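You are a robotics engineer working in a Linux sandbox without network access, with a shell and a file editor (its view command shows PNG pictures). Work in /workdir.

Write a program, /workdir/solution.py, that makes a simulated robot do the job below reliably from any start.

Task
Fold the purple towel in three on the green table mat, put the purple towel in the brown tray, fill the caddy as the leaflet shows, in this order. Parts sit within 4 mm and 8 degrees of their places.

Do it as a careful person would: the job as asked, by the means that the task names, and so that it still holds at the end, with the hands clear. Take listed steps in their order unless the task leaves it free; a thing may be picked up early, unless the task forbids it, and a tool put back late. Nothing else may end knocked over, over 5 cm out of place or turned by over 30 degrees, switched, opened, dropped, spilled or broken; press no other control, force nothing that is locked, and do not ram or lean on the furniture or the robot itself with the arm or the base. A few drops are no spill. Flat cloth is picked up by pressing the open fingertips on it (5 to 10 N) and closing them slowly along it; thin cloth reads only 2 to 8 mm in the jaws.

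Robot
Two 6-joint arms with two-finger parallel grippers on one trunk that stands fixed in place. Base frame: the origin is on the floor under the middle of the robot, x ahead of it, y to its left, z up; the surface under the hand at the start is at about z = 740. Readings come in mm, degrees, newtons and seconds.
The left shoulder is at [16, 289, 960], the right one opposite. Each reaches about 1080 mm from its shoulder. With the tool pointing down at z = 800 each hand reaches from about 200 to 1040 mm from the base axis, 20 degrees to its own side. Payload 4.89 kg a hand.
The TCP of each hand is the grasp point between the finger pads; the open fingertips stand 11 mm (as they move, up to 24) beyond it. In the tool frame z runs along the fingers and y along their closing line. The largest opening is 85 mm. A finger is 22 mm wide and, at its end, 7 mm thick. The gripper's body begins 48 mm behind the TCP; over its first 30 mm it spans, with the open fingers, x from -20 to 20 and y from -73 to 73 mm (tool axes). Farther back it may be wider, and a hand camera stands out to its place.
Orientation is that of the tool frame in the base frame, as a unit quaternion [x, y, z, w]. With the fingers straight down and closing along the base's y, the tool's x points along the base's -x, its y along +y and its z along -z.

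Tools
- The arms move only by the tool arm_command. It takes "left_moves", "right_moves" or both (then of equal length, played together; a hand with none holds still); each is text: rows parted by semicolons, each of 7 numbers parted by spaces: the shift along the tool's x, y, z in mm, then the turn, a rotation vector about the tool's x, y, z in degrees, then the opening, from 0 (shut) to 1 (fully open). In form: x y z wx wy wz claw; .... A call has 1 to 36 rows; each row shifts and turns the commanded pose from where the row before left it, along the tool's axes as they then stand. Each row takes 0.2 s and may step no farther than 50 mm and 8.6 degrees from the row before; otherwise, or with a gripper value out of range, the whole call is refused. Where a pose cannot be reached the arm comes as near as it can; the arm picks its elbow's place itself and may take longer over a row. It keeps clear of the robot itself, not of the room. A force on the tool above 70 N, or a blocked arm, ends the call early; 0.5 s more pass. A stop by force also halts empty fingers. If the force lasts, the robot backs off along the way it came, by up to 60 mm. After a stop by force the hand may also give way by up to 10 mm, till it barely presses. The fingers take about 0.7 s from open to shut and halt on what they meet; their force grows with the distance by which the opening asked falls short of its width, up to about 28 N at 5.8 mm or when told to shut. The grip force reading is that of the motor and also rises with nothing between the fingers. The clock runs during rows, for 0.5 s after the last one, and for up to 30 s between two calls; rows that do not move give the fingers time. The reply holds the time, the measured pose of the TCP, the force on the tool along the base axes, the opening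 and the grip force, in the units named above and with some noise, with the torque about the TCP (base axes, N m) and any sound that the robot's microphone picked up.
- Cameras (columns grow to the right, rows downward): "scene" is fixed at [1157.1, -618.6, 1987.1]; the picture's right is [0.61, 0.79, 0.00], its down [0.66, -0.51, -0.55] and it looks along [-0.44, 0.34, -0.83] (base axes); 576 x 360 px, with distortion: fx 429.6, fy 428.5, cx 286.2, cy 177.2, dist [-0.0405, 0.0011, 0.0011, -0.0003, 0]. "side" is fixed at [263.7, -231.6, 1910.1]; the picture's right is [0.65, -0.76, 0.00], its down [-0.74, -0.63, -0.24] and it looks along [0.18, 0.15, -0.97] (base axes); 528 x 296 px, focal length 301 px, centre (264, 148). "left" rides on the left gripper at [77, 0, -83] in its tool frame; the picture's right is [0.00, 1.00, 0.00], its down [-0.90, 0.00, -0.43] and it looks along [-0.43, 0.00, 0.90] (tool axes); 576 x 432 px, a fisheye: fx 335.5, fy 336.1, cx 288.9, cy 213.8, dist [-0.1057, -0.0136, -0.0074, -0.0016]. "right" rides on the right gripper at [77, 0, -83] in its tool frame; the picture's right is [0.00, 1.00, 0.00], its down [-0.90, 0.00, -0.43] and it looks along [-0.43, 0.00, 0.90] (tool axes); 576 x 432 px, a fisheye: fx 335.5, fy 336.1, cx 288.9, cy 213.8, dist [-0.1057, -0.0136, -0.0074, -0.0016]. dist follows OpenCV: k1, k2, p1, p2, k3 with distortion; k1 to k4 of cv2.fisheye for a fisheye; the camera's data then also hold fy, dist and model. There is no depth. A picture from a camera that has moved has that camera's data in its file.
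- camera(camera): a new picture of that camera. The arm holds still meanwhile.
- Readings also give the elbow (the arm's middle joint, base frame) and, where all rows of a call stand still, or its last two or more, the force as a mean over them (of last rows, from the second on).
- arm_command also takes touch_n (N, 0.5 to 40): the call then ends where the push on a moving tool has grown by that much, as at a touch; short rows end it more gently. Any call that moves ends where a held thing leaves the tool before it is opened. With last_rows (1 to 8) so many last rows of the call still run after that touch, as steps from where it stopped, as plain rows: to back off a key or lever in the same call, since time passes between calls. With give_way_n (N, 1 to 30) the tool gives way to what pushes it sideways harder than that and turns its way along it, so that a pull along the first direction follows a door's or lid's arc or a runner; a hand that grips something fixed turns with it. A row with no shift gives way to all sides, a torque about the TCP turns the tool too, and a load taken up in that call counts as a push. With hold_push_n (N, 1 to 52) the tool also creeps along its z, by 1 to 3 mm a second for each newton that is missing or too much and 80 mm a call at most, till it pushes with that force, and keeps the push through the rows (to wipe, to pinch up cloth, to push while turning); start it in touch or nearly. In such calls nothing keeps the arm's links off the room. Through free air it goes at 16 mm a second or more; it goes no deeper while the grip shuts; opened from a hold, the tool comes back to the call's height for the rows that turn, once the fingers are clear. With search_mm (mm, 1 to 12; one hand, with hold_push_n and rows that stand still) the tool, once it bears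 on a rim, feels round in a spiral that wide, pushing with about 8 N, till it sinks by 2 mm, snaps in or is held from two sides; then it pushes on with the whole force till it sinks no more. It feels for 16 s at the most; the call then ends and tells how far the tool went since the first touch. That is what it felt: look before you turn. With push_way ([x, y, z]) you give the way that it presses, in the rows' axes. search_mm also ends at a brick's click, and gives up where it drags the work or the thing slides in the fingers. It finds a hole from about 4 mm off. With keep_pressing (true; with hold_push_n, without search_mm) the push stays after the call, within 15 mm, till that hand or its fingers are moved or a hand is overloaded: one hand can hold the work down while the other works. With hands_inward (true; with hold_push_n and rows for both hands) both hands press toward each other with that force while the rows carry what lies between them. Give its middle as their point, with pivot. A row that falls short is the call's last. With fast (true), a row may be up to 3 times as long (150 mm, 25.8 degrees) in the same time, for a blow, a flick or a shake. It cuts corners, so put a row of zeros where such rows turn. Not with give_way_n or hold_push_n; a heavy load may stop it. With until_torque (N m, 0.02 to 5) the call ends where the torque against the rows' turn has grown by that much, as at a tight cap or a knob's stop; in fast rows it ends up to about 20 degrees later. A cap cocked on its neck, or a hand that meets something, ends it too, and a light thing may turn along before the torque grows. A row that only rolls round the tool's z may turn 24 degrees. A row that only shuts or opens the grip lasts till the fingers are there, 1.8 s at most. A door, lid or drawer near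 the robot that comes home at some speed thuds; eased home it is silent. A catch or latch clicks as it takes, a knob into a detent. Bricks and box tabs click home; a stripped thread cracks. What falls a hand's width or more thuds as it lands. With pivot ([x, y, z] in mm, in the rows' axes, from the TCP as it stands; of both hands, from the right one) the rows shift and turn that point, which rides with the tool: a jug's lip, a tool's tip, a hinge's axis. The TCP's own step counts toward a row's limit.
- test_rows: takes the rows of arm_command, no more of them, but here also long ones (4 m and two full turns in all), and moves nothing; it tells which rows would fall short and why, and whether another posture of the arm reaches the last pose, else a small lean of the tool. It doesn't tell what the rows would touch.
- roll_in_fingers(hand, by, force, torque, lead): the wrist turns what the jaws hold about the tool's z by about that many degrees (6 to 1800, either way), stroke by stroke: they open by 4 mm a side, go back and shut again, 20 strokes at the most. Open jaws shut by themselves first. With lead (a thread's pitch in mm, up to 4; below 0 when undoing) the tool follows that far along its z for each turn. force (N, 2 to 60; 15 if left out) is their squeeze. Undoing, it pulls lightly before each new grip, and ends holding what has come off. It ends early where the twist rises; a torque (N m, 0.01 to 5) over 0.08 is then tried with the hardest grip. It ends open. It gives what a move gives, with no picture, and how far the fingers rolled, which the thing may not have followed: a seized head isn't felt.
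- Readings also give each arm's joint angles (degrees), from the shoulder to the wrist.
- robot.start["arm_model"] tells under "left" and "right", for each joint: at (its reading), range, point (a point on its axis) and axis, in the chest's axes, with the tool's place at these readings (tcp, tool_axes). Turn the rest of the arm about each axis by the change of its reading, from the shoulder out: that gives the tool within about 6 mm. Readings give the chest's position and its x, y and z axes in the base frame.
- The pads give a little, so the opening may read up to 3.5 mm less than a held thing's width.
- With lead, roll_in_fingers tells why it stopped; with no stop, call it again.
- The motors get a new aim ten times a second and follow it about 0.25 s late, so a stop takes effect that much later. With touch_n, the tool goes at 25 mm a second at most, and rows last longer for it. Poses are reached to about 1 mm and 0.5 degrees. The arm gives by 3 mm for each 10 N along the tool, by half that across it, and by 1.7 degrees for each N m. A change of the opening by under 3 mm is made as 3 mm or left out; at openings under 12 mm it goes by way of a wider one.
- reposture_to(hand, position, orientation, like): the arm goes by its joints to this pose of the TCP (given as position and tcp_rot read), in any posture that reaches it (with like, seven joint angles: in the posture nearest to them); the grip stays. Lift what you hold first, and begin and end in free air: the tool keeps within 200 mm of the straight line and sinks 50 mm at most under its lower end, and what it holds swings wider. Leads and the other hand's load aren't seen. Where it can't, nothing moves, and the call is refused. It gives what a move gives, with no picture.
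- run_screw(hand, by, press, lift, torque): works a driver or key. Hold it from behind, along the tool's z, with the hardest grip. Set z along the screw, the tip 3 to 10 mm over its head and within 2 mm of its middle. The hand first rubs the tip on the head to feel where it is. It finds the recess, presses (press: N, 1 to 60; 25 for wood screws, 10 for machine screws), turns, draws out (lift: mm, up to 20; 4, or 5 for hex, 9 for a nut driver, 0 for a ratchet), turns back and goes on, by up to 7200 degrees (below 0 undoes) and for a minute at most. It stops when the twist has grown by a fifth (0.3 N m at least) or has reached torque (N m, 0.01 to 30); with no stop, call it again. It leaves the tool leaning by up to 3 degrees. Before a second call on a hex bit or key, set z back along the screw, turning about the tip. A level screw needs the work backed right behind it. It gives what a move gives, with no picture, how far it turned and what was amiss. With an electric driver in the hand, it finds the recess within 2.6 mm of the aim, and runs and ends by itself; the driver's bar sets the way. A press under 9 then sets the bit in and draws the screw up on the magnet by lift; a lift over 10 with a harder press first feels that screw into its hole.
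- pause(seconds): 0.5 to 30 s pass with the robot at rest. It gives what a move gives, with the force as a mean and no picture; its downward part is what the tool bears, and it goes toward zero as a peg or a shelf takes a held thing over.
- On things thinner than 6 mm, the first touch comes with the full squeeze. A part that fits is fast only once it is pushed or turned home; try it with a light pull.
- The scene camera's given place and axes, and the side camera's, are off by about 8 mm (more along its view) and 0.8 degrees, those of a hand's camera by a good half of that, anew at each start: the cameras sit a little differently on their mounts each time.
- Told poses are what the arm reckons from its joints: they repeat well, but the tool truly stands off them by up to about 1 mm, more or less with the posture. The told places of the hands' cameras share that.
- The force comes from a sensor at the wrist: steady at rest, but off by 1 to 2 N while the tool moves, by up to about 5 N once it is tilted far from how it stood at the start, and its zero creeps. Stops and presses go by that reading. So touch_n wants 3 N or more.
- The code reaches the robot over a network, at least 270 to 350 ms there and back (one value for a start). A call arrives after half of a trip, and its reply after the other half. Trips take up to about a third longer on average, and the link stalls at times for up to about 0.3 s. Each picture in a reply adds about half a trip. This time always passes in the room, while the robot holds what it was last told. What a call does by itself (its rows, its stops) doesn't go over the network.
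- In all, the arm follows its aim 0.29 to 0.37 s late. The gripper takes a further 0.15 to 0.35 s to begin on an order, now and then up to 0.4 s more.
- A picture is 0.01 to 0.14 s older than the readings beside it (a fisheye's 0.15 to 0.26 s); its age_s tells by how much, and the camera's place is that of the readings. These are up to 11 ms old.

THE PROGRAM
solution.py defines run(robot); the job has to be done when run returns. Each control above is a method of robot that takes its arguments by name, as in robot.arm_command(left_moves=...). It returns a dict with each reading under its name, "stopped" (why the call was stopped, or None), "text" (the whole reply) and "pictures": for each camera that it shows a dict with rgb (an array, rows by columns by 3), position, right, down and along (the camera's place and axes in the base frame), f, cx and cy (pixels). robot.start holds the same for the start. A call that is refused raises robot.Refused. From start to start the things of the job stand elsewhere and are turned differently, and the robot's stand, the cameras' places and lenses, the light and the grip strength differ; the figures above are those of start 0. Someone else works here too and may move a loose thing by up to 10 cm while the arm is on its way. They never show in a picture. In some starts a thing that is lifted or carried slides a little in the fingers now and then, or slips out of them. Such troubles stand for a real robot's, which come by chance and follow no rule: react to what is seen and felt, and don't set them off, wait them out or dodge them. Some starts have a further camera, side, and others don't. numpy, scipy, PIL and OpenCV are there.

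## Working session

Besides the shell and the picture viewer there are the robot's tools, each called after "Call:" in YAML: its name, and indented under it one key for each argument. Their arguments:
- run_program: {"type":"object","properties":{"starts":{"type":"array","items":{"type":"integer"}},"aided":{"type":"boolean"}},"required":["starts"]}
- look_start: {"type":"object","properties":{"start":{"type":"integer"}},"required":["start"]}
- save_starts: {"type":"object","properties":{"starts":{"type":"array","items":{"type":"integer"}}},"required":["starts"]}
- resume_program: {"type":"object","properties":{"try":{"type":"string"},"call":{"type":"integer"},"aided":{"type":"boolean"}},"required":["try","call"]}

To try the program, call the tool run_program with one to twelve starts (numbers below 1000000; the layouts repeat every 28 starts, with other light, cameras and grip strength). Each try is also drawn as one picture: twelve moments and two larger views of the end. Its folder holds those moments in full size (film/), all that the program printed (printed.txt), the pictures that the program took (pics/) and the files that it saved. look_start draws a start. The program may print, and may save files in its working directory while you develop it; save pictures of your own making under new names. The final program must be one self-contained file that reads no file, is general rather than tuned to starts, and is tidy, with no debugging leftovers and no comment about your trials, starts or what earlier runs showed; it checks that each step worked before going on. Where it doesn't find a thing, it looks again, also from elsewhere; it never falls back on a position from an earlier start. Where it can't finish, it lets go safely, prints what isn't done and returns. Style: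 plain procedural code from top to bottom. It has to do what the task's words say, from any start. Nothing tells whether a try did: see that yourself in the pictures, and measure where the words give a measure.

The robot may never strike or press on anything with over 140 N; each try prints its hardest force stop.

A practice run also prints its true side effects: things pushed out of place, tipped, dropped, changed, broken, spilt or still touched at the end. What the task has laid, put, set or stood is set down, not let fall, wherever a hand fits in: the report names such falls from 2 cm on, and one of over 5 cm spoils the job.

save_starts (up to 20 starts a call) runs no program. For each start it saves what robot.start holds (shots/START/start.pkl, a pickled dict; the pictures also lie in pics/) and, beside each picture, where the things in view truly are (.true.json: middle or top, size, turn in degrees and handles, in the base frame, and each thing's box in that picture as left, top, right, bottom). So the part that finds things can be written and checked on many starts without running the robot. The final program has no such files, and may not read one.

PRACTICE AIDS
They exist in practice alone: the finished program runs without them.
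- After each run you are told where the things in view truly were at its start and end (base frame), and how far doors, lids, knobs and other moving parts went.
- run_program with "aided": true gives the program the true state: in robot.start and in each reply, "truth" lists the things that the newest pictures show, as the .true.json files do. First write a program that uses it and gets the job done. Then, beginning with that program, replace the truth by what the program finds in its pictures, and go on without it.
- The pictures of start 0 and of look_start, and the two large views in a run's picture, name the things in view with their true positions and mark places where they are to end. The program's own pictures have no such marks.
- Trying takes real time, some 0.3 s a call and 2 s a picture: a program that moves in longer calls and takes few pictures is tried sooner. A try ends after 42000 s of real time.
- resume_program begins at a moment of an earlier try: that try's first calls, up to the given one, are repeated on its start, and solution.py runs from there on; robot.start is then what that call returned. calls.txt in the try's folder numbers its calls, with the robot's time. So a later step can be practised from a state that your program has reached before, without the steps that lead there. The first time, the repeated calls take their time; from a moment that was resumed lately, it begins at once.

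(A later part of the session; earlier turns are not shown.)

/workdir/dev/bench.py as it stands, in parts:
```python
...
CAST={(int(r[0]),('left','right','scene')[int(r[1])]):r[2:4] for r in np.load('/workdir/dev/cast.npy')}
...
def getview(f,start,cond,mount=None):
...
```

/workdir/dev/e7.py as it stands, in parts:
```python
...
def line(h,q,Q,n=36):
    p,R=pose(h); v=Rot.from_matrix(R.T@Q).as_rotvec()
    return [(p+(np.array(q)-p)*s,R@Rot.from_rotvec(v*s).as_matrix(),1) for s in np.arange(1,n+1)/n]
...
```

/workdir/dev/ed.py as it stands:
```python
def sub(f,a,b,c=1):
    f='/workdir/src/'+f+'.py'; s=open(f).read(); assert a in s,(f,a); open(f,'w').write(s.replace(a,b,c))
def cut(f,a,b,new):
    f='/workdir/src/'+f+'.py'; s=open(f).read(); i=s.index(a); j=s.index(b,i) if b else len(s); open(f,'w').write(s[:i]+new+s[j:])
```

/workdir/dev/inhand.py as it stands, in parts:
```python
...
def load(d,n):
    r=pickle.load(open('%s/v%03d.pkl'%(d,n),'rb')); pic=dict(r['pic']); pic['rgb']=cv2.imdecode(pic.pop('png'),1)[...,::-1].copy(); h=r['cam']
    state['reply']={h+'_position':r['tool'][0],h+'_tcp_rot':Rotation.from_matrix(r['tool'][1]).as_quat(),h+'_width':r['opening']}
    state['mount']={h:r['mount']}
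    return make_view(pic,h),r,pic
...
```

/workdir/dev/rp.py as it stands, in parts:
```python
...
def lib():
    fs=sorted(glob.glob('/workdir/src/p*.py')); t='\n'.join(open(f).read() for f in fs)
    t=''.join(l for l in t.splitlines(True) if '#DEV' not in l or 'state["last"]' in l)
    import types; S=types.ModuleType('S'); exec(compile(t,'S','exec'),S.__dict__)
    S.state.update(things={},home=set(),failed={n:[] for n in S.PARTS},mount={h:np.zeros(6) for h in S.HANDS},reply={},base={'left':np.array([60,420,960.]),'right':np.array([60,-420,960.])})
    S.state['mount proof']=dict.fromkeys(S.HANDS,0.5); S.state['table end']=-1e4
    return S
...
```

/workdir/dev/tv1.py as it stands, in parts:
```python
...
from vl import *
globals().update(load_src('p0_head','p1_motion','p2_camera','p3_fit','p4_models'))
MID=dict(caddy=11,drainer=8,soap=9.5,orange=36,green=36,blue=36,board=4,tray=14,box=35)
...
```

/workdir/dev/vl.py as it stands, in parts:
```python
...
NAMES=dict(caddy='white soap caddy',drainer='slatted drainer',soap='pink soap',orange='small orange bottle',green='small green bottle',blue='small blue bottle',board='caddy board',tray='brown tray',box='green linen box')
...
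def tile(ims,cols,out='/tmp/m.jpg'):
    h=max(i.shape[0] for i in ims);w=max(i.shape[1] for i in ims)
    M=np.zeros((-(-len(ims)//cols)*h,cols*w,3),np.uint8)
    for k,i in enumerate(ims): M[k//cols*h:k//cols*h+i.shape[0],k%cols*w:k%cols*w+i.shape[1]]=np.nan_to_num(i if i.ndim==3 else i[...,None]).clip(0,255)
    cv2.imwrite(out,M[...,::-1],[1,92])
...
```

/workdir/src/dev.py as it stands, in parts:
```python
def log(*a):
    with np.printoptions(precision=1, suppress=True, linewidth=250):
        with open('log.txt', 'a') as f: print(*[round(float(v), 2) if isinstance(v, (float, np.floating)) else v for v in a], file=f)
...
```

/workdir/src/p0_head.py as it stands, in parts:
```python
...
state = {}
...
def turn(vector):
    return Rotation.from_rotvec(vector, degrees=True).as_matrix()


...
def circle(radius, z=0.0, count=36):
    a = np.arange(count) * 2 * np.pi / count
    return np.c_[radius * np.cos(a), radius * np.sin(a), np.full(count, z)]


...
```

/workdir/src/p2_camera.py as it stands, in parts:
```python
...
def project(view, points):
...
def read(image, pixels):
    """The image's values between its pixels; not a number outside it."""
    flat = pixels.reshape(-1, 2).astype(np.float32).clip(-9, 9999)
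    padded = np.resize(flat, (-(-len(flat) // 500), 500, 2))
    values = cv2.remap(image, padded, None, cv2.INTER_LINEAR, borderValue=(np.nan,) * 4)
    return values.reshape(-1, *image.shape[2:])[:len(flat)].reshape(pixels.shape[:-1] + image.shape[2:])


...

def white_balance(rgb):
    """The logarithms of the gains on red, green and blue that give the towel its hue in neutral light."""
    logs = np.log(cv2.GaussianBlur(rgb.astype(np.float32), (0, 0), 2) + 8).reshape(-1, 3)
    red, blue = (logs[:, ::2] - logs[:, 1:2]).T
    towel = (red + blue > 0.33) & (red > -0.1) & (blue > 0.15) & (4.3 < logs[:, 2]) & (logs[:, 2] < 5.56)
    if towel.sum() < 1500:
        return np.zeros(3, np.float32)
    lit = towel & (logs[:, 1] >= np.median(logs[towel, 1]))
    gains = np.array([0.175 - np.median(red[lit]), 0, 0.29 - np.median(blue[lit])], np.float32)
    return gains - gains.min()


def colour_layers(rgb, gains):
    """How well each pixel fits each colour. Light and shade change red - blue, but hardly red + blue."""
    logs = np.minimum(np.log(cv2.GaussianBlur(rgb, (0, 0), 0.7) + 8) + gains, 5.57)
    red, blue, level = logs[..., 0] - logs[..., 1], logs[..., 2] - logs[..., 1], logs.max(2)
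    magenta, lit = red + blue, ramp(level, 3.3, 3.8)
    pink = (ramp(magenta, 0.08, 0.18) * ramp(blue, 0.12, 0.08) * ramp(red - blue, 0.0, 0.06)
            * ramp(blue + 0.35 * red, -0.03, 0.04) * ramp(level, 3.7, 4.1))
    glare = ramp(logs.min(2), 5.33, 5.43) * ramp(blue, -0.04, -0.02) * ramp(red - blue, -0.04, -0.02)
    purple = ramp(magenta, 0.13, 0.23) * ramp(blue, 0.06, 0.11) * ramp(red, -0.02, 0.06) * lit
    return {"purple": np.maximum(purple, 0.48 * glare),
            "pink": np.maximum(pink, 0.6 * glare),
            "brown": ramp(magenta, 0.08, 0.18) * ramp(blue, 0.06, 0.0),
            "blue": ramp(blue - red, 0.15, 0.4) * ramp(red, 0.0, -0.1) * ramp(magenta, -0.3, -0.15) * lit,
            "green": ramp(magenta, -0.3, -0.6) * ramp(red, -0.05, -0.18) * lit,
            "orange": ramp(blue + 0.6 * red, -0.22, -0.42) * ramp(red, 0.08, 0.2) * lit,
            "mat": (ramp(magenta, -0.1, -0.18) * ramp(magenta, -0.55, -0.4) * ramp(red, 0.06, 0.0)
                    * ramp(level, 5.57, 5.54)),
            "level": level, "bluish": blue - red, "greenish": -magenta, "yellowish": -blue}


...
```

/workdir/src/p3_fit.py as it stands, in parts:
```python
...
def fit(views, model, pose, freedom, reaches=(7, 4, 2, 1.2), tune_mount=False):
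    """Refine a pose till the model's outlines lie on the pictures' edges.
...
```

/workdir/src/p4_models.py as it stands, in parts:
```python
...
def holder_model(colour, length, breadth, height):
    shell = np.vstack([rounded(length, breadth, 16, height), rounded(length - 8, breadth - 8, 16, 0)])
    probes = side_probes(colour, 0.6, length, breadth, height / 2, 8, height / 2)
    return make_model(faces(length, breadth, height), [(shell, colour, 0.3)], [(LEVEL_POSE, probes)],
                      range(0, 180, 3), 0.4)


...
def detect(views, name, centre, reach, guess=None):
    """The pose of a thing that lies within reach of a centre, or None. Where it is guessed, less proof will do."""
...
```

```bash
cd /workdir && cat dev/bench.py; cat > dev/lay.py <<'E'
# usage: lay.py run:view:layer[:name] ...   -> pics/a.jpg
import sys; sys.path.insert(0,'/workdir/dev')
from bench import *
from vl import tile
import re
ims=[]
for a in sys.argv[1:]:
    r,k,layer,*n=a.split(':'); s=int(r.split('start')[1])
    v,d=getview('/workdir/runs/%s/v%03d.pkl'%(r,int(k)),s,'none')
    for im in (v['rgb'],np.dstack([v[layer]*255]*3)):
        im=np.nan_to_num(im)
        if n:
            c=S.project(v,np.array(d['truth'][NAMES[n[0]]]['centre'])).astype(int); print(a,v['rgb'][c[1]-2:c[1]+3,c[0]-2:c[0]+3].mean((0,1)),S.state['gains'])
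            im=np.pad(im,((90,90),(120,120),(0,0)))[c[1]:c[1]+180,c[0]:c[0]+240]
        ims.append(cv2.resize(im,(384,288)))
tile(ims,4,'/workdir/pics/a.jpg')
E
r=071_start500022; python3 dev/lay.py $r:4:pink:soap $r:5:pink:soap $r:6:pink:soap $r:9:mat 070_start500002:6:mat
```

```text
# bench.py conds names kinds : detection on stored views under colour casts
import sys; sys.path.insert(0,'/workdir/dev')
from rp import *
import pickle,re,warnings; warnings.simplefilter('ignore')
from vl import raw,NAMES
cv2.setNumThreads(1); S=lib()
MID=dict(caddy=11,drainer=8,soap=9.5,orange=36,green=36,blue=36,board=4,tray=14,box=35)
CAST={(int(r[0]),('left','right','scene')[int(r[1])]):r[2:4] for r in np.load('/workdir/dev/cast.npy')}
COND=dict(none=None,blue=(0.0,0.39,1),warm=(0.29,0.22,1),over=(None,None,1.4),dark=(None,None,.65))
def getview(f,start,cond,mount=None):
    d=raw(f); h=d['cam']; p,R=d['tool']; c=COND[cond]; now=CAST[start,h]
    if c:
        g=np.exp([c[0]-now[0],0,c[1]-now[1]]) if c[0] is not None else np.ones(3); now=now+np.log(g[[0,2]])
        x=d['pic']['rgb'].astype(float); x=x*(1+.15*S.ramp(x.min(2,keepdims=True),240,254))
        d['pic']['rgb']=((x+8*(x>15))*g*c[2]-8*(x>15)).clip(0,255).astype(np.uint8)
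    S.state['reply']={h+'_position':p,h+'_tcp_rot':S.Rotation.from_matrix(R).as_quat(),h+'_width':d['opening']}
    S.state['mount'][h]=d['mount']; g=np.array([.175-now[0],0,.29-now[1]],np.float32); S.state.setdefault('gains',{})[h]=g-g.min()
    return S.make_view(d['pic'],h),d
def cases():
    best={}
    for r in sorted(glob.glob('/workdir/runs/0[3-5]*_start*')):
        s=int(r.split('start')[1])
        if s<28 and os.path.exists(r+'/log.txt'):
            L=open(r+'/log.txt').read()
            if 'FINAL' in L and '\nmount' in L and L.count('PICK')>=5 and os.path.exists(r+'/v010.pkl'): best[s]=r
    out=[]
    for s,r in best.items():
        L=open(r+'/log.txt').read().split('\n'); V=[(i,int(l.split()[1]),l.split()[2]) for i,l in enumerate(L) if l.strip().startswith('view')]
        left=[k for i,k,h in V if h=='left']; right=[k for i,k,h in V if h=='right']; seen=set()
        for n in S.PARTS+('board',): out.append((s,r,n,'survey',left[:3],left[5]))
        out.append((s,r,'caddy','survey',left[:3],left[0])); out.append((s,r,'box','survey',left[5:6],left[5]))
        if right and right[1]<left[0]: out.append((s,r,'tray','survey',[left[0]-1],left[0]-1))
        for i,l in enumerate(L):
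            if l.startswith('PICK') and (l.split()[1] not in seen or l.split()[1] in('soap','drainer')):
                n=l.split()[1]; seen.add(n); ks=[k for j,k,h in V if j>i][:2]; out.append((s,r,n,'close',ks,ks[-1]))
    return out
def one(a):
    (s,r,n,kind,ks,mk),cond=a
    vs=[getview(r+'/v%03d.pkl'%k,s,cond)[0] for k in ks]; d=getview(r+'/v%03d.pkl'%mk,s,cond)[1]; t=d['truth'].get(NAMES[n])
    if not t: return None
    c=np.array(t['centre']); reach=(130,130) if kind=='close' else (200,180)
    if n=='caddy': p=next((p for p in (S.detect([v],n,c+(20,-30,0),reach) for v in vs) if p),None)
    else: p=S.detect(vs,n,c+(20,-30,0),reach)
    e=p and np.linalg.norm(S.placed(p,MID[n]*S.UP)-c); tilt=p and S.angle_between(p[1][:,2],S.UP)-t['tilt']
    return dict(s=s,n=n,kind=kind,cond=cond,e=e,tilt=tilt,fits=[(round(float(f[1]),2),round(float(f[2]),2),round(float(f[0][1][2,2]))) for f in S.state['last']],r=r[14:],ks=ks)
if __name__=='__main__':
    from multiprocessing import Pool
    conds,names,kinds=(a.split(',') for a in sys.argv[1:4])
    C=[(c,k) for k in conds for c in cases() if (names==['all'] or c[2] in names) and c[3] in kinds]
    with Pool(2) as P: R=[r for r in P.map(one,C,4) if r]
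    pickle.dump(R,open('/tmp/bench.pkl','wb'))
    for k in conds:
        for kind in kinds:
            for n in NAMES:
                q=[r for r in R if (r['cond'],r['kind'],r['n'])==(k,kind,n)]
                if not q: continue
                lim=3.5 if kind=='close' else 9 if n in S.PARTS else 16
                print(k,kind,n,len(q),'none',[r['s'] for r in q if r['e'] is None],'bad',[(r['s'],round(r['e']),round(r['tilt'])) for r in q if r['e'] is not None and (r['e']>lim or abs(r['tilt'])>(8 if kind=='close' else 20))])
071_start500022:4:pink:soap [222.3 159.3 171.2] {'left': array([0., 0., 0.], dtype=float32)}
071_start500022:4:pink:soap [222.3 159.3 171.2] {'left': array([0., 0., 0.], dtype=float32)}
071_start500022:5:pink:soap [242.6 240.1 244.3] {'left': array([0., 0., 0.], dtype=float32)}
071_start500022:5:pink:soap [242.6 240.1 244.3] {'left': array([0., 0., 0.], dtype=float32)}
071_start500022:6:pink:soap [254.5 232.5 247.4] {'left': array([0., 0., 0.], dtype=float32)}
071_start500022:6:pink:soap [254.5 232.5 247.4] {'left': array([0., 0., 0.], dtype=float32)}
```

View /workdir/pics/a.jpg

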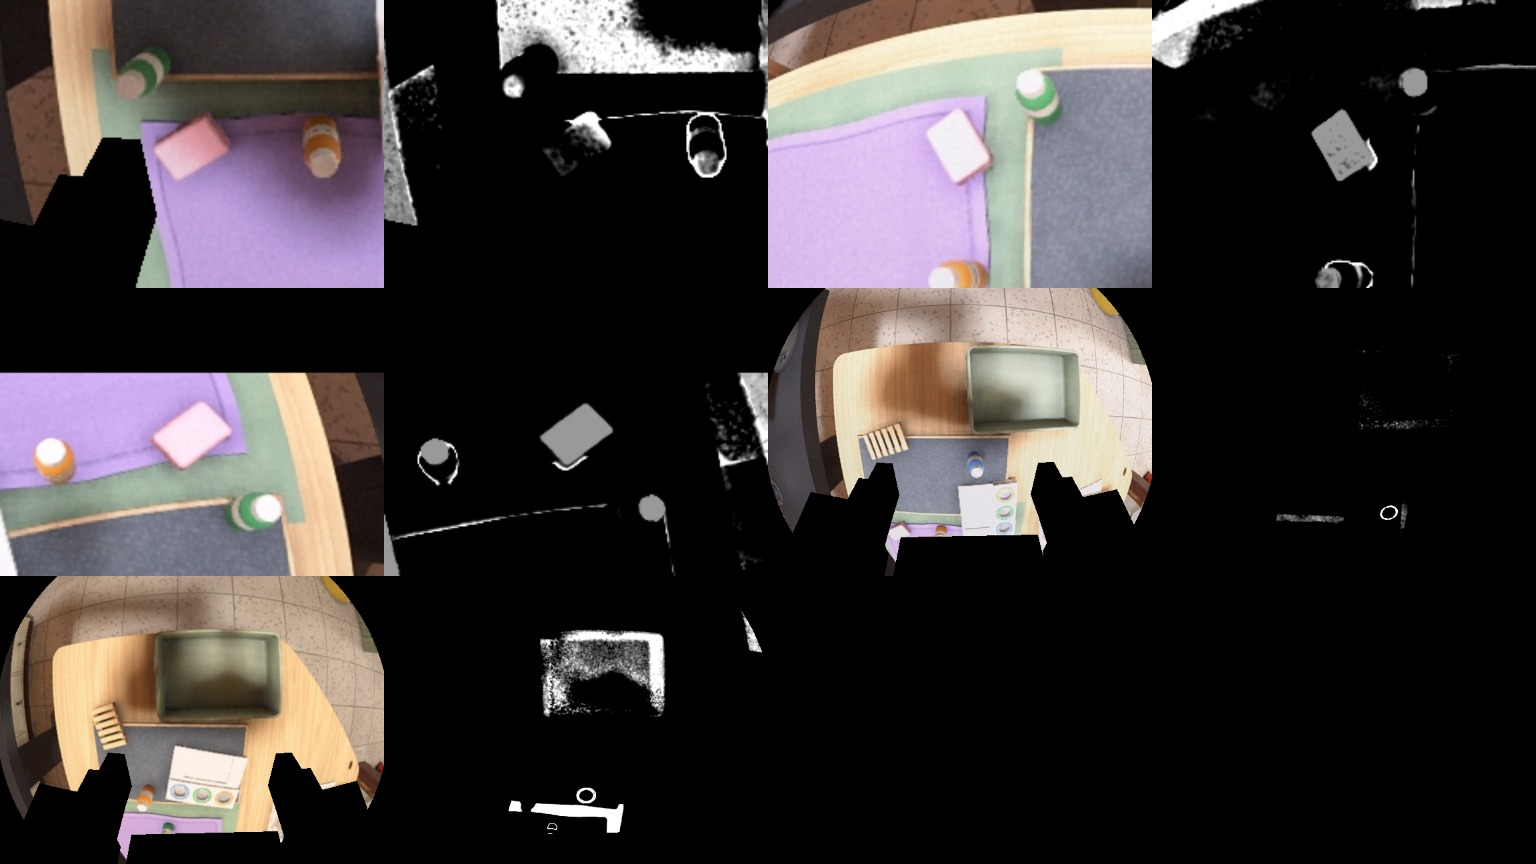

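```bash
cd /workdir && cat > /tmp/wb.py <<'E'
import glob,cv2,numpy as np,re,sys,pickle
sys.path.insert(0,'/workdir/dev'); from rp import *
S=lib(); seen={}; rows=[]
for f in glob.glob('shots/*/pics/*_left.png')+glob.glob('runs/*/pics/000_left.png'):
    s=int(re.findall(r'(\d+)/pics',f)[0])
    if s in seen or not os.path.exists(f.replace('left','right')): continue
    seen[s]=f
    for k,h in enumerate(('left','right')):
        rgb=cv2.imread(f.replace('left',h))[...,::-1]
        logs = np.log(cv2.GaussianBlur(rgb.astype(np.float32), (0, 0), 2) + 8).reshape(-1, 3)
        red, blue = (logs[:, ::2] - logs[:, 1:2]).T
        towel = (red + blue > 0.33) & (red > -0.1) & (blue > 0.15) & (4.3 < logs[:, 2]) & (logs[:, 2] < 5.56)
        mat=(red+blue<-0.1)&(red+blue>-0.5)&(red<0.0)&(red>-0.3)&(blue<0.05)&(logs[:,1]>4.3)&(logs[:,1]<5.55)
        if towel.sum()<1500 or mat.sum()<200: print('few',s,h,towel.sum(),mat.sum()); continue
        o=[s,k]
        for m in (towel,mat):
            lit = m & (logs[:, 1] >= np.median(logs[m, 1])); o+=[np.median(red[lit]),np.median(blue[lit]),np.median(logs[lit,1]),m.sum()]
        rows.append(o+list(S.white_balance(rgb)))
R=np.array(rows); np.save('/tmp/wb.npy',R); pickle.dump(seen,open('/tmp/startpics.pkl','wb'))
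np.set_printoptions(precision=3,suppress=True,linewidth=200); print(R[np.isin(R[:,0],[500022,500002,1438,1316,500031])])
im=np.full((500,1500,3),255,np.uint8)
def pl(k,x,y,xr,yr,c):
    for a,b,h in zip(x,y,R[:,1]): cv2.circle(im,(int(k*500+(a-xr[0])/(xr[1]-xr[0])*500),int(500-(b-yr[0])/(yr[1]-yr[0])*500)),3,(255,0,0) if h else (0,0,255),-1)
    cv2.putText(im,'%s x%s y%s'%(c,xr,yr),(k*500+5,15),0,0.45,(0,0,0)); cv2.line(im,(k*500,0),(k*500,500),(0,0,0))
pl(0,R[:,4],R[:,2]+R[:,3],(4.2,5.6),(0.3,0.6),'towel mag vs level')
pl(1,R[:,6]+R[:,7],R[:,2]+R[:,3],(-0.45,-0.15),(0.3,0.6),'towel mag vs mat mag')
pl(2,R[:,4],R[:,2]-R[:,3],(4.2,5.6),(-0.4,0.2),'towel r-b vs level')
cv2.imwrite('pics/a.jpg',im)
E
python3 /tmp/wb.py
```

```text
few 500031 right 0 4736
few 500019 left 367 36293
[[500031.         0.         0.193      0.252      4.952  20233.        -0.083     -0.211      5.096  19268.         0.         0.018      0.056]
 [500002.         0.         0.206      0.224      5.283  39863.        -0.063     -0.21       5.407  17229.         0.         0.031      0.096]
 [500002.         1.         0.179      0.283      5.264  36476.        -0.093     -0.166      5.387  22543.         0.         0.004      0.011]
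 [500022.         0.         0.147      0.236      5.255  37147.        -0.081     -0.094      5.337  23878.         0.028      0.         0.054]
 [500022.         1.         0.186      0.311      5.163   3048.        -0.116     -0.119      5.514  16681.         0.01       0.021      0.   ]
 [  1438.         0.         0.148      0.316      5.154  36856.        -0.079     -0.136      5.103  35467.         0.053      0.026      0.   ]
 [  1438.         1.         0.008      0.393      5.138  56621.        -0.264     -0.057      5.261  29533.         0.271      0.103      0.   ]
 [  1316.         0.         0.187      0.323      5.213   3419.        -0.038     -0.12       5.441  20282.         0.021      0.033      0.   ]
 [  1316.         1.         0.173      0.284      5.036  32665.        -0.104     -0.171      5.17   11148.         0.002      0.         0.006]]
```

View /workdir/pics/a.jpg

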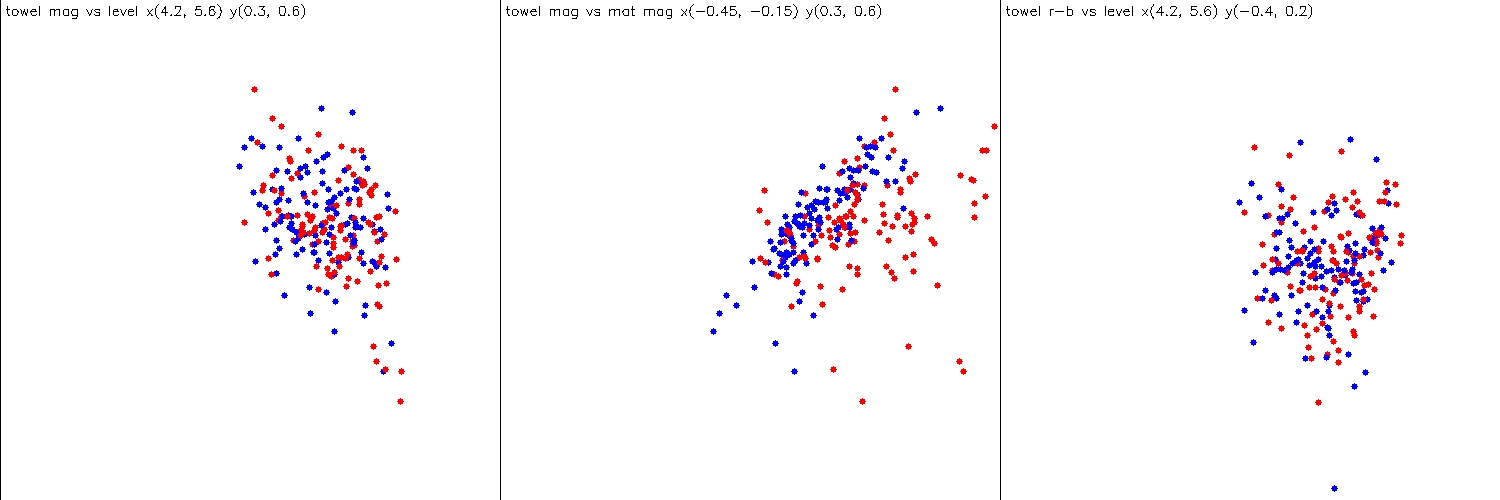

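```bash
cd /workdir && python3 - <<'E'
import glob,cv2,numpy as np,re
np.set_printoptions(precision=2,suppress=True,linewidth=200)
n=0
for r in ['071_start500022','071_start500031','070_start500002','071_start500056','069_start500019','069_start500004']:
    fs=sorted(glob.glob('runs/%s/pics/*.png'%r)); best=[]
    for a,b in zip(fs,fs[1:]):
        ia,ib=(int(re.findall(r'pics/(\d+)',x)[0]) for x in (a,b))
        if ib==ia+1 and a[-8:]==b[-8:] and ia:
            A,B=(cv2.GaussianBlur(cv2.imread(x).astype(np.float32),(0,0),2) for x in (a,b))
            if A.mean()>B.mean(): A,B=B,A
            best.append((B.mean()/A.mean(),a,A,B))
    for q,a,A,B in sorted(best,key=lambda t:-t[0])[:2]:
        print(a,round(q,2)); 
        xs=np.arange(40,250,15)
        for c in (0,1):
            print('  ',np.array([np.median(B[...,c][abs(A[...,c]-x)<2]) if (abs(A[...,c]-x)<2).sum()>20 else np.nan for x in xs]).round())
print('  ',xs*1.)
E
```

```text
runs/071_start500022/pics/085_right.png 1.09
   [ 46.  64.  81.  98. 115. 132. 148. 166. 182. 199. 217. 233. 248. 253.]
   [ 47.  64.  81.  98. 114. 131. 148. 165. 182. 199. 217. 233. 250. 254.]
runs/071_start500022/pics/007_right.png 1.08
   [ 51.  69.  87. 105. 123. 141. 159. 177. 195. 213. 230. 246. 254. 254.]
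   [ 52.  69.  87. 105. 123. 141. 159. 177. 195. 213. 231. 246. 251. 254.]
runs/071_start500031/pics/219_right.png 1.1
   [ 51.  68.  86. 104. 122. 140. 158. 176. 193. 210. 227. 238. 247. 255.]
   [ 51.  68.  86. 104. 122. 140. 157. 175. 193. 210. 228. 243. 251. 254.]
runs/071_start500031/pics/005_right.png 1.07
   [ 50.  68.  86. 103. 121. 139. 156. 174. 191. 209. 226. 244. 251. 254.]
   [ 50.  67.  85. 104. 121. 138. 156. 174. 191. 209. 226. 244. 251. 252.]
runs/070_start500002/pics/104_left.png 1.14
   [ 48.  66.  84. 101. 119. 136. 153. 171. 188. 204. 220. 234. 251. 254.]
   [ 49.  66.  83. 101. 118. 136. 154. 171. 188. 206. 223. 240. 254. 250.]
runs/070_start500002/pics/229_left.png 1.08
   [ 45.  61.  77.  94. 111. 127. 144. 160. 176. 192. 208. 222. 239. 254.]
   [ 45.  62.  78.  94. 111. 127. 144. 160. 176. 193. 209. 225. 242. 254.]
runs/071_start500056/pics/096_right.png 1.16
   [ 49.  66.  83. 101. 118. 136. 153. 170. 188. 205. 223. 241. 248. 255.]
   [ 49.  66.  83. 101. 118. 136. 153. 170. 188. 205. 222. 239. 248. 255.]
runs/071_start500056/pics/130_right.png 1.11
   [ 47.  64.  80.  97. 114. 131. 148. 165. 182. 199. 215. 231. 240. 252.]
   [ 47.  63.  80.  97. 114. 131. 148. 165. 182. 199. 215. 233. 249. 254.]
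runs/069_start500019/pics/334_left.png 1.19
   [ 51.  69.  87. 105. 123. 141. 159. 177. 195. 213. 230. 232. 242. 249.]
   [ 51.  69.  87. 105. 123. 141. 159. 177. 195. 213. 231. 248. 255. 255.]
runs/069_start500019/pics/210_left.png 1.12
   [ 48.  64.  81.  98. 115. 132. 149. 166. 183. 199. 215. 230. 240. 249.]
   [ 48.  64.  81.  98. 115. 132. 149. 166. 183. 200. 217. 234. 250. 248.]
runs/069_start500004/pics/246_left.png 1.14
   [ 50.  67.  84. 102. 119. 136. 154. 171. 189. 207. 224. 240. 235. 245.]
   [ 49.  67.  84. 102. 119. 136. 154. 171. 188. 206. 223. 240. 254. 255.]
runs/069_start500004/pics/065_right.png 1.14
   [ 48.  65.  82. 100. 116. 134. 151. 168. 185. 202. 218. 236. 253. 253.]
   [ 48.  65.  82.  99. 117. 134. 151. 168. 186. 202. 219. 236. 252. 254.]
   [ 40.  55.  70.  85. 100. 115. 130. 145. 160. 175. 190. 205. 220. 235.]
```

```bash
cd /workdir && cat > /tmp/wb2.py <<'E'
import glob,cv2,numpy as np,re,sys,pickle,os
np.set_printoptions(precision=3,suppress=True,linewidth=200)
def cols(rgb):
    logs = np.log(cv2.GaussianBlur(rgb.astype(np.float32), (0, 0), 1.5) + 8)
    red, blue = logs[..., 0] - logs[..., 1], logs[..., 2] - logs[..., 1]
    exposed = abs(logs.max(2) - 4.93) < 0.63
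    towel = exposed & (red + blue > 0.3) & (red > -0.1) & (blue > 0.15)
    if towel.sum()<1500: return None
    mat = exposed & (red + blue < -0.1) & (red < np.median(red[towel]) - 0.16) & (cv2.dilate(towel.astype(np.uint8), np.ones((41, 41))) > 0)
    mat = cv2.erode(mat.astype(np.uint8),np.ones((5,5)))>0
    if mat.sum()<200: return None
    o=[]
    for m in (towel,mat):
        lit = m & (logs[..., 1] >= np.median(logs[m, 1])); o+=[np.median(red[lit]),np.median(blue[lit]),np.median(logs[lit,1])]
    return np.array(o)
seen=pickle.load(open('/tmp/startpics.pkl','rb')); rows=[]
for s,f in seen.items():
    for k,h in enumerate(('left','right')):
        o=cols(cv2.imread(f.replace('left',h))[...,::-1])
        if o is None: print('none',s,h)
        else: rows.append([s,k,*o])
R=np.array(rows); T=R[:,2]+R[:,3]; M=R[:,5]+R[:,6]
print('median',np.median(R[:,2:],0),'sat pct',np.percentile(T-M,[0,2,5,25,50,75,95,100]))
for i in np.argsort(T-M)[:10]: print(R[i],'T-only',round(T[i]-.465,3),'mix',round(.4*T[i]+.6*M[i],3))
print('mix',np.median(.4*R[:,2:4]+.6*R[:,5:7],0))
for r in ['071_start500022','071_start500031','070_start500002','071_start500056','069_start500019','069_start500004','069_start1438']:
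    O=[cols(cv2.imread(f)[...,::-1]) for f in sorted(glob.glob('runs/%s/pics/*_left.png'%r))[:14]]; O=np.array([o for o in O if o is not None])
    T=O[:,0]+O[:,1]; M=O[:,3]+O[:,4]; print(r,'\n T',T-.465,'\n X',.4*T+.6*M)
E
python3 /tmp/wb2.py
```

```text
none 500031 right
none 500019 left
median [ 0.176  0.291  5.123 -0.101 -0.161  5.247] sat pct [0.563 0.665 0.697 0.722 0.733 0.741 0.751 0.783]
[500022.         0.         0.147      0.236      5.255     -0.088     -0.093      5.391] T-only -0.082 mix 0.045
[500071.         0.         0.148      0.234      5.319     -0.097     -0.091      5.448] T-only -0.083 mix 0.04
[500004.         0.         0.132      0.207      5.346     -0.134     -0.16       5.518] T-only -0.125 mix -0.041
[21.     0.     0.173  0.204  5.281 -0.078 -0.186  5.406] T-only -0.087 mix -0.007
[17.     1.     0.126  0.251  5.276 -0.131 -0.144  5.4  ] T-only -0.088 mix -0.015
[500046.         0.         0.106      0.286      5.245     -0.165     -0.115      5.338] T-only -0.073 mix -0.011
[500062.         1.         0.155      0.254      5.223     -0.107     -0.157      5.323] T-only -0.055 mix 0.006
[ 2.     1.     0.215  0.26   5.287 -0.047 -0.161  5.413] T-only 0.01 mix 0.065
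[500036.         1.         0.14       0.258      5.293     -0.128     -0.16       5.468] T-only -0.067 mix -0.014
[21.     1.     0.149  0.275  5.116 -0.119 -0.152  5.247] T-only -0.042 mix 0.007
mix [0.01  0.019]
071_start500022 
 T [-0.082  0.033  0.008 -0.101  0.035  0.045 -0.016 -0.146 -0.099 -0.105 -0.109 -0.115  0.056  0.049] 
 X [0.045 0.094 0.056 0.036 0.069 0.074 0.047 0.014 0.035 0.033 0.033 0.027 0.087 0.088]
071_start500031 
 T [-0.02  -0.013 -0.02  -0.015 -0.014 -0.036 -0.049 -0.032 -0.015 -0.022 -0.025 -0.034 -0.014 -0.033] 
 X [-0.002  0.008 -0.     0.004  0.005 -0.009 -0.013 -0.006  0.008 -0.003 -0.005 -0.005  0.008 -0.004]
070_start500002 
 T [-0.035 -0.019 -0.025 -0.017 -0.016 -0.052 -0.046 -0.088 -0.05  -0.079 -0.023] 
 X [ 0.007  0.009  0.011  0.014  0.007 -0.003 -0.    -0.013 -0.002 -0.012  0.012]
071_start500056 
 T [ 0.004  0.016  0.01   0.024  0.029 -0.005  0.002  0.029  0.019  0.015 -0.021  0.019  0.016  0.006] 
 X [0.035 0.038 0.043 0.044 0.052 0.031 0.033 0.06  0.054 0.053 0.039 0.057 0.056 0.054]
069_start500019 
 T [-0.003 -0.102 -0.023 -0.001 -0.024 -0.06   0.056 -0.023  0.036 -0.091  0.038  0.002 -0.027] 
 X [ 0.022 -0.015  0.016  0.021  0.01  -0.001  0.047  0.011  0.038 -0.016  0.04   0.025  0.017]
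069_start500004 
 T [-0.125 -0.037 -0.102 -0.035 -0.038 -0.074 -0.094 -0.032 -0.007 -0.032 -0.114 -0.02  -0.03  -0.107] 
 X [-0.041 -0.009 -0.031 -0.007 -0.013 -0.025 -0.03  -0.009  0.002 -0.008 -0.035 -0.001 -0.007 -0.035]
069_start1438 
 T [-0.001 -0.001 -0.     0.005 -0.015 -0.03  -0.011  0.017 -0.029 -0.039 -0.05   0.022  0.005  0.   ] 
 X [0.022 0.024 0.023 0.027 0.017 0.01  0.017 0.042 0.011 0.007 0.006 0.041 0.033 0.028]
```

```bash
cd /workdir && python3 - <<'E'
import sys; sys.path.insert(0,'dev')
from ed import *
cut('p2_camera','def white_balance','def colour_layers','''def white_balance(rgb):
    """The logarithms of the gains on red, green and blue that give the mat round the towel its hue in neutral light."""
    red, green, blue = np.moveaxis(np.log(cv2.GaussianBlur(rgb.astype(np.float32), (0, 0), 1.5) + 8), 2, 0)
    red, blue = red - green, blue - green
    towel = (red + blue > 0.25) & (red > -0.1) & (blue > 0.15) & (green > 4)
    if towel.sum() < 1500:
        return np.zeros(3, np.float32)
    mat = (red + blue < -0.1) & (red < np.median(red[towel]) - 0.16) & (green > 4.3) & (green < 5.56)
    mat = (cv2.blur(mat * 1.0, (5, 5)) > 0.99) & (cv2.blur(towel * 1.0, (51, 51)) > 0.1)
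    if mat.sum() < 100:
        return np.zeros(3, np.float32)
    lit = mat & (green >= np.median(green[mat]))
    gains = np.array([-0.1 - np.median(red[lit]), 0, -0.16 - np.median(blue[lit])], np.float32)
    return gains - gains.min()


''')
E
cat > /tmp/wb3.py <<'E'
import sys,pickle; sys.path.insert(0,'/workdir/dev'); from rp import *
S=lib(); seen=pickle.load(open('/tmp/startpics.pkl','rb')); old={(int(r[0]),int(r[1])):r[2:4] for r in np.load('/tmp/wb.npy')}; rows=[]
np.set_printoptions(precision=3,suppress=True,linewidth=200)
for s,f in seen.items():
    for k,h in enumerate(('left','right')):
        g=S.white_balance(cv2.imread(f.replace('left',h))[...,::-1]); now=np.array([.175-(g[0]-g[1]),.29-(g[2]-g[1])]); rows.append([s,k,*now])
        if not g.any(): print('zero',s,h)
        if (s,k) in old and abs(now-old[s,k]).max()>0.035: print(s,h,now,old[s,k])
R=np.array(rows); np.save('/workdir/dev/cast.npy',R); print(np.percentile(R[:,2]+R[:,3]-.465,[0,5,50,95,100]))
E
python3 /tmp/wb3.py; time python3 dev/bench.py none all survey,close
```

```text
zero 500031 right
500036 right [0.147 0.29 ] [0.14  0.254]
17 right [0.144 0.305] [0.126 0.251]
21 left [0.196 0.265] [0.174 0.205]
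9 left [0.22 0.21] [0.226 0.247]
500004 left [0.141 0.289] [0.133 0.226]
500062 right [0.168 0.294] [0.156 0.255]
500046 left [0.11  0.334] [0.106 0.286]
500022 left [0.188 0.357] [0.147 0.236]
500071 left [0.178 0.359] [0.147 0.23 ]
500070 left [0.174 0.252] [0.196 0.289]
[-0.064 -0.041 -0.007  0.042  0.08 ]multiprocessing.pool.RemoteTraceback: 
"""
Traceback (most recent call last):
  File "/workdir/dev/bench.py", line 43, in one
    else: p=S.detect(vs,n,c+(20,-30,0),reach)
            ~~~~~~~~^^^^^^^^^^^^^^^^^^^^^^^^^
  File "S", line 651, in detect
NameError: name 'log' is not defined
"""

The above exception was the direct cause of the following exception:

Traceback (most recent call last):
  File "/workdir/dev/bench.py", line 50, in <module>
    with Pool(2) as P: R=[r for r in P.map(one,C,4) if r]
                                     ~~~~~^^^^^^^^^
NameError: name 'log' is not defined

real	0m25.648s
user	0m48.345s
sys	0m1.179s
```

```bash
cd /workdir && sed -i "s/    S.state.update(things={}/    S.log=S.log_found=lambda *a:None\n    S.state.update(things={}/" dev/rp.py && grep -n '"mat"' src/p*.py | cut -c1-140; cat > /tmp/box.py <<'E'
import sys; sys.path.insert(0,'/workdir/dev')
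from bench import *
from vl import tile
def boxcases():
    best={}
    for r in sorted(glob.glob('/workdir/runs/0[3-7]*_start*')):
        s=int(r.split('start')[1])
        if not os.path.exists(r+'/log.txt') or (s,'left') not in CAST: continue
        L=open(r+'/log.txt').read().split('\n'); i=[i for i,l in enumerate(L) if 'detect box' in l or 'found box' in l or 'FOUND box' in l]
        if i:
            k=[int(l.split()[1]) for l in L[:i[0]] if l.strip().startswith('view')][-1]
            if os.path.exists(r+'/v%03d.pkl'%k) and r[-15:] not in('069_start500022','069_start500031'): best[s]=r+'/v%03d.pkl'%k
    return best
if __name__=='__main__':
    ims=[]; B=boxcases(); print(len(B))
    for s,f in B.items():
        v,d=getview(f,s,'none'); c=np.array(d['truth'][NAMES['box']]['centre'])
        p=S.detect([v],'box',c+(20,-20,0),(220,90)); sh=max([f[1] for f in S.state['last']],default=0)
        e=p and np.linalg.norm(p[0]+35*S.UP-c)
        print(s,'%.2f'%sh,e and round(e),end=' | ')
        if sh<float(sys.argv[1]) or not p or e>10:
            c=S.project(v,c).astype(int)
            for im in (v['rgb'],np.dstack([v[sys.argv[2]]*255]*3)): ims.append(np.pad(np.nan_to_num(im),((90,90),(110,110),(0,0)))[c[1]:c[1]+180,c[0]:c[0]+220])
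    if ims: tile(ims[:36],6,'/workdir/pics/a.jpg')
E
python3 /tmp/box.py 0.52 mat
```

```text
src/p2_camera.py:78:            "mat": (ramp(magenta, -0.1, -0.18) * ramp(magenta, -0.55, -0.4) * ramp(red, 0.06, 0.0)
src/p4_models.py:101:          "tray": holder_model("brown", 375, 235, 28), "box": holder_model("mat", 200, 140, 70), "board": board_model()
src/p7_towel.py:160:            way = side * (free[0] - first) * state["mat"][1][:, 1]
src/p7_towel.py:240:    mat, level, end = state["mat"], np.array([-0.5, 0.5]) * np.hypot(np.ptp(xs), np.ptp(ys)), length / 2 - 10
src/p7_towel.py:314:    state["mat"], state["table end"] = mat, mat[0][1] - TABLE_END
42
1 0.52 2 | 12 0.53 5 | 13 0.66 4 | 14 0.47 1 | 19 0.56 6 | 2 0.45 6 | 23 0.46 6 | 24 0.44 4 | 25 0.65 5 | 5 0.46 1 | 6 0.40 8 | 8 0.55 4 | 0 0.47 3 | 10 0.61 4 | 15 0.47 6 | 16 0.50 4 | 18 0.54 3 | 21 0.54 4 | 3 0.60 2 | 4 0.53 8 | 7 0.60 1 | 9 0.56 4 | 17 0.63 4 | 26 0.54 3 | 27 0.50 5 | 500002 0.43 6 | 500004 0.63 4 | 500039 0.63 3 | 500075 0.57 4 | 500008 0.53 2 | 500012 0.49 3 | 500017 0.63 1 | 500020 0.43 6 | 1175 0.85 2 | 1347 0.76 6 | 1438 0.52 5 | 500019 0.64 4 | 500005 0.62 1 | 500022 0.74 0 | 500028 0.70 5 | 500031 0.63 4 | 500056 0.74 4 | 
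```

View /workdir/pics/a.jpg

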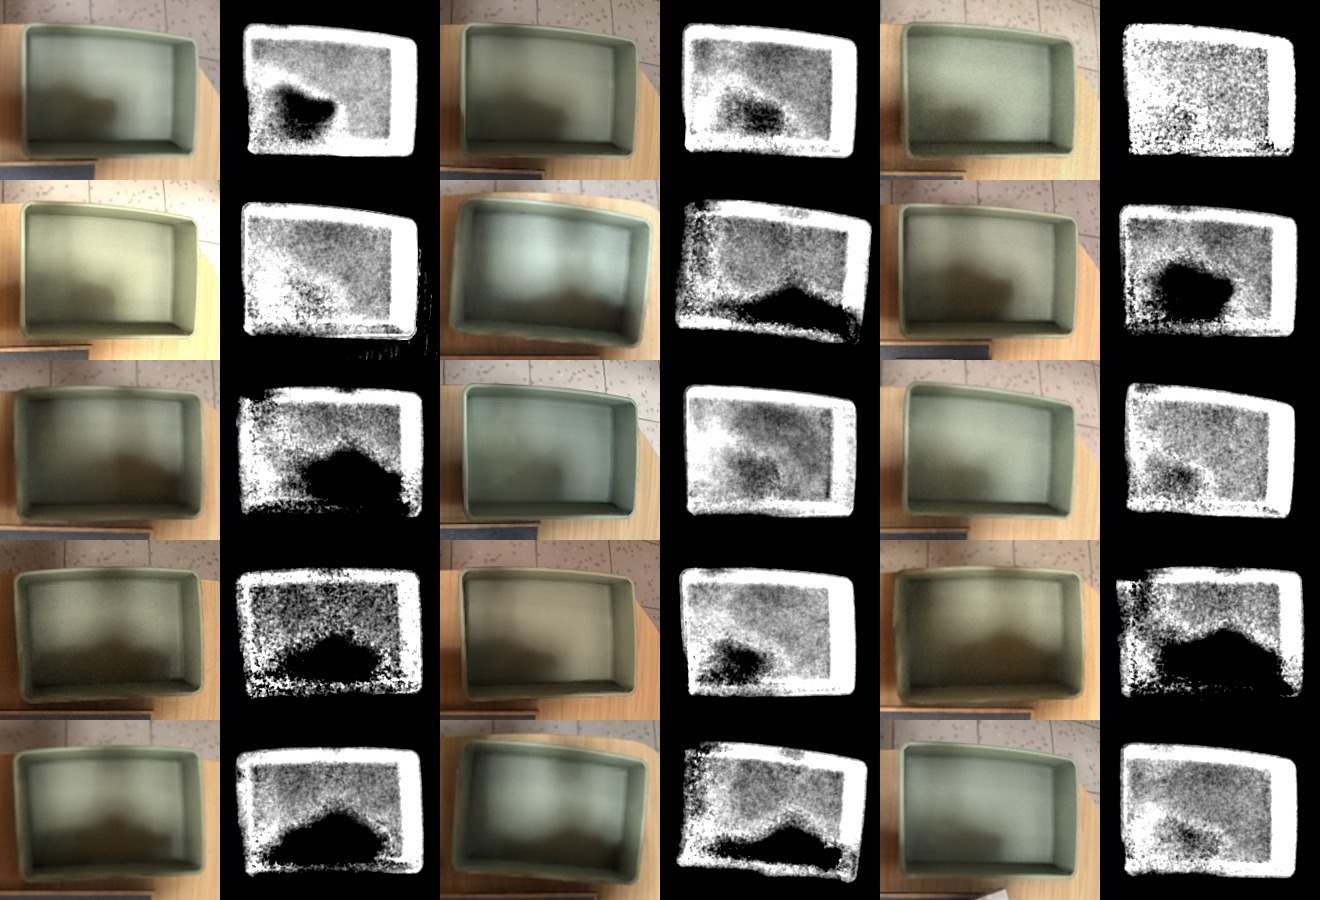

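```bash
cd /workdir && cat > /tmp/box2.py <<'E'
import sys; sys.path.insert(0,'/tmp')
from box import *
B=list(boxcases().items())[::3]; V=[getview(f,s,'none') for s,f in B]; print(V[0][1]['truth'][NAMES['box']])
for L,W in [(200,140),(206,146),(210,146),(210,150),(206,150),(214,150),(196,136)]:
    m=S.holder_model('mat',L,W,70); sh=[]
    for v,d in V:
        S.state['mount']['left']=d['mount']; t=d['truth'][NAMES['box']]; pose=(np.array(t['centre'])-35*S.UP,S.turn((t['yaw']+90)*S.UP))
        sh.append(S.fit([v],m,pose,np.diag([9, 9, 0.1, 0.1, 0.1, 3]),(14, 7, 4, 2, 1.2))[1])
    print(L,W,round(np.mean(sh),2),round(min(sh),2))
E
python3 /tmp/box2.py
```

```text
{'name': 'green linen box', 'centre': [760.0, 270.0, 775.0], 'size': [140.0, 200.0, 70.0], 'yaw': -90.0, 'tilt': 0, 'foot_top_z': [740.0, 810.0]}
200 140 0.52 0.39
206 146 0.36 0.28
210 146 0.36 0.29
210 150 0.34 0.22
206 150 0.34 0.24
214 150 0.34 0.23
196 136 0.78 0.61
```

```bash
cd /workdir && sed -i 's/for L,W in .*/for L,W in [(196,136),(194,134),(195,135),(194,136),(192,132)]:/' /tmp/box2.py && python3 /tmp/box2.py
```

```text
{'name': 'green linen box', 'centre': [760.0, 270.0, 775.0], 'size': [140.0, 200.0, 70.0], 'yaw': -90.0, 'tilt': 0, 'foot_top_z': [740.0, 810.0]}
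196 136 0.78 0.61
194 134 0.8 0.61
195 135 0.84 0.67
194 136 0.79 0.67
192 132 0.87 0.63
```

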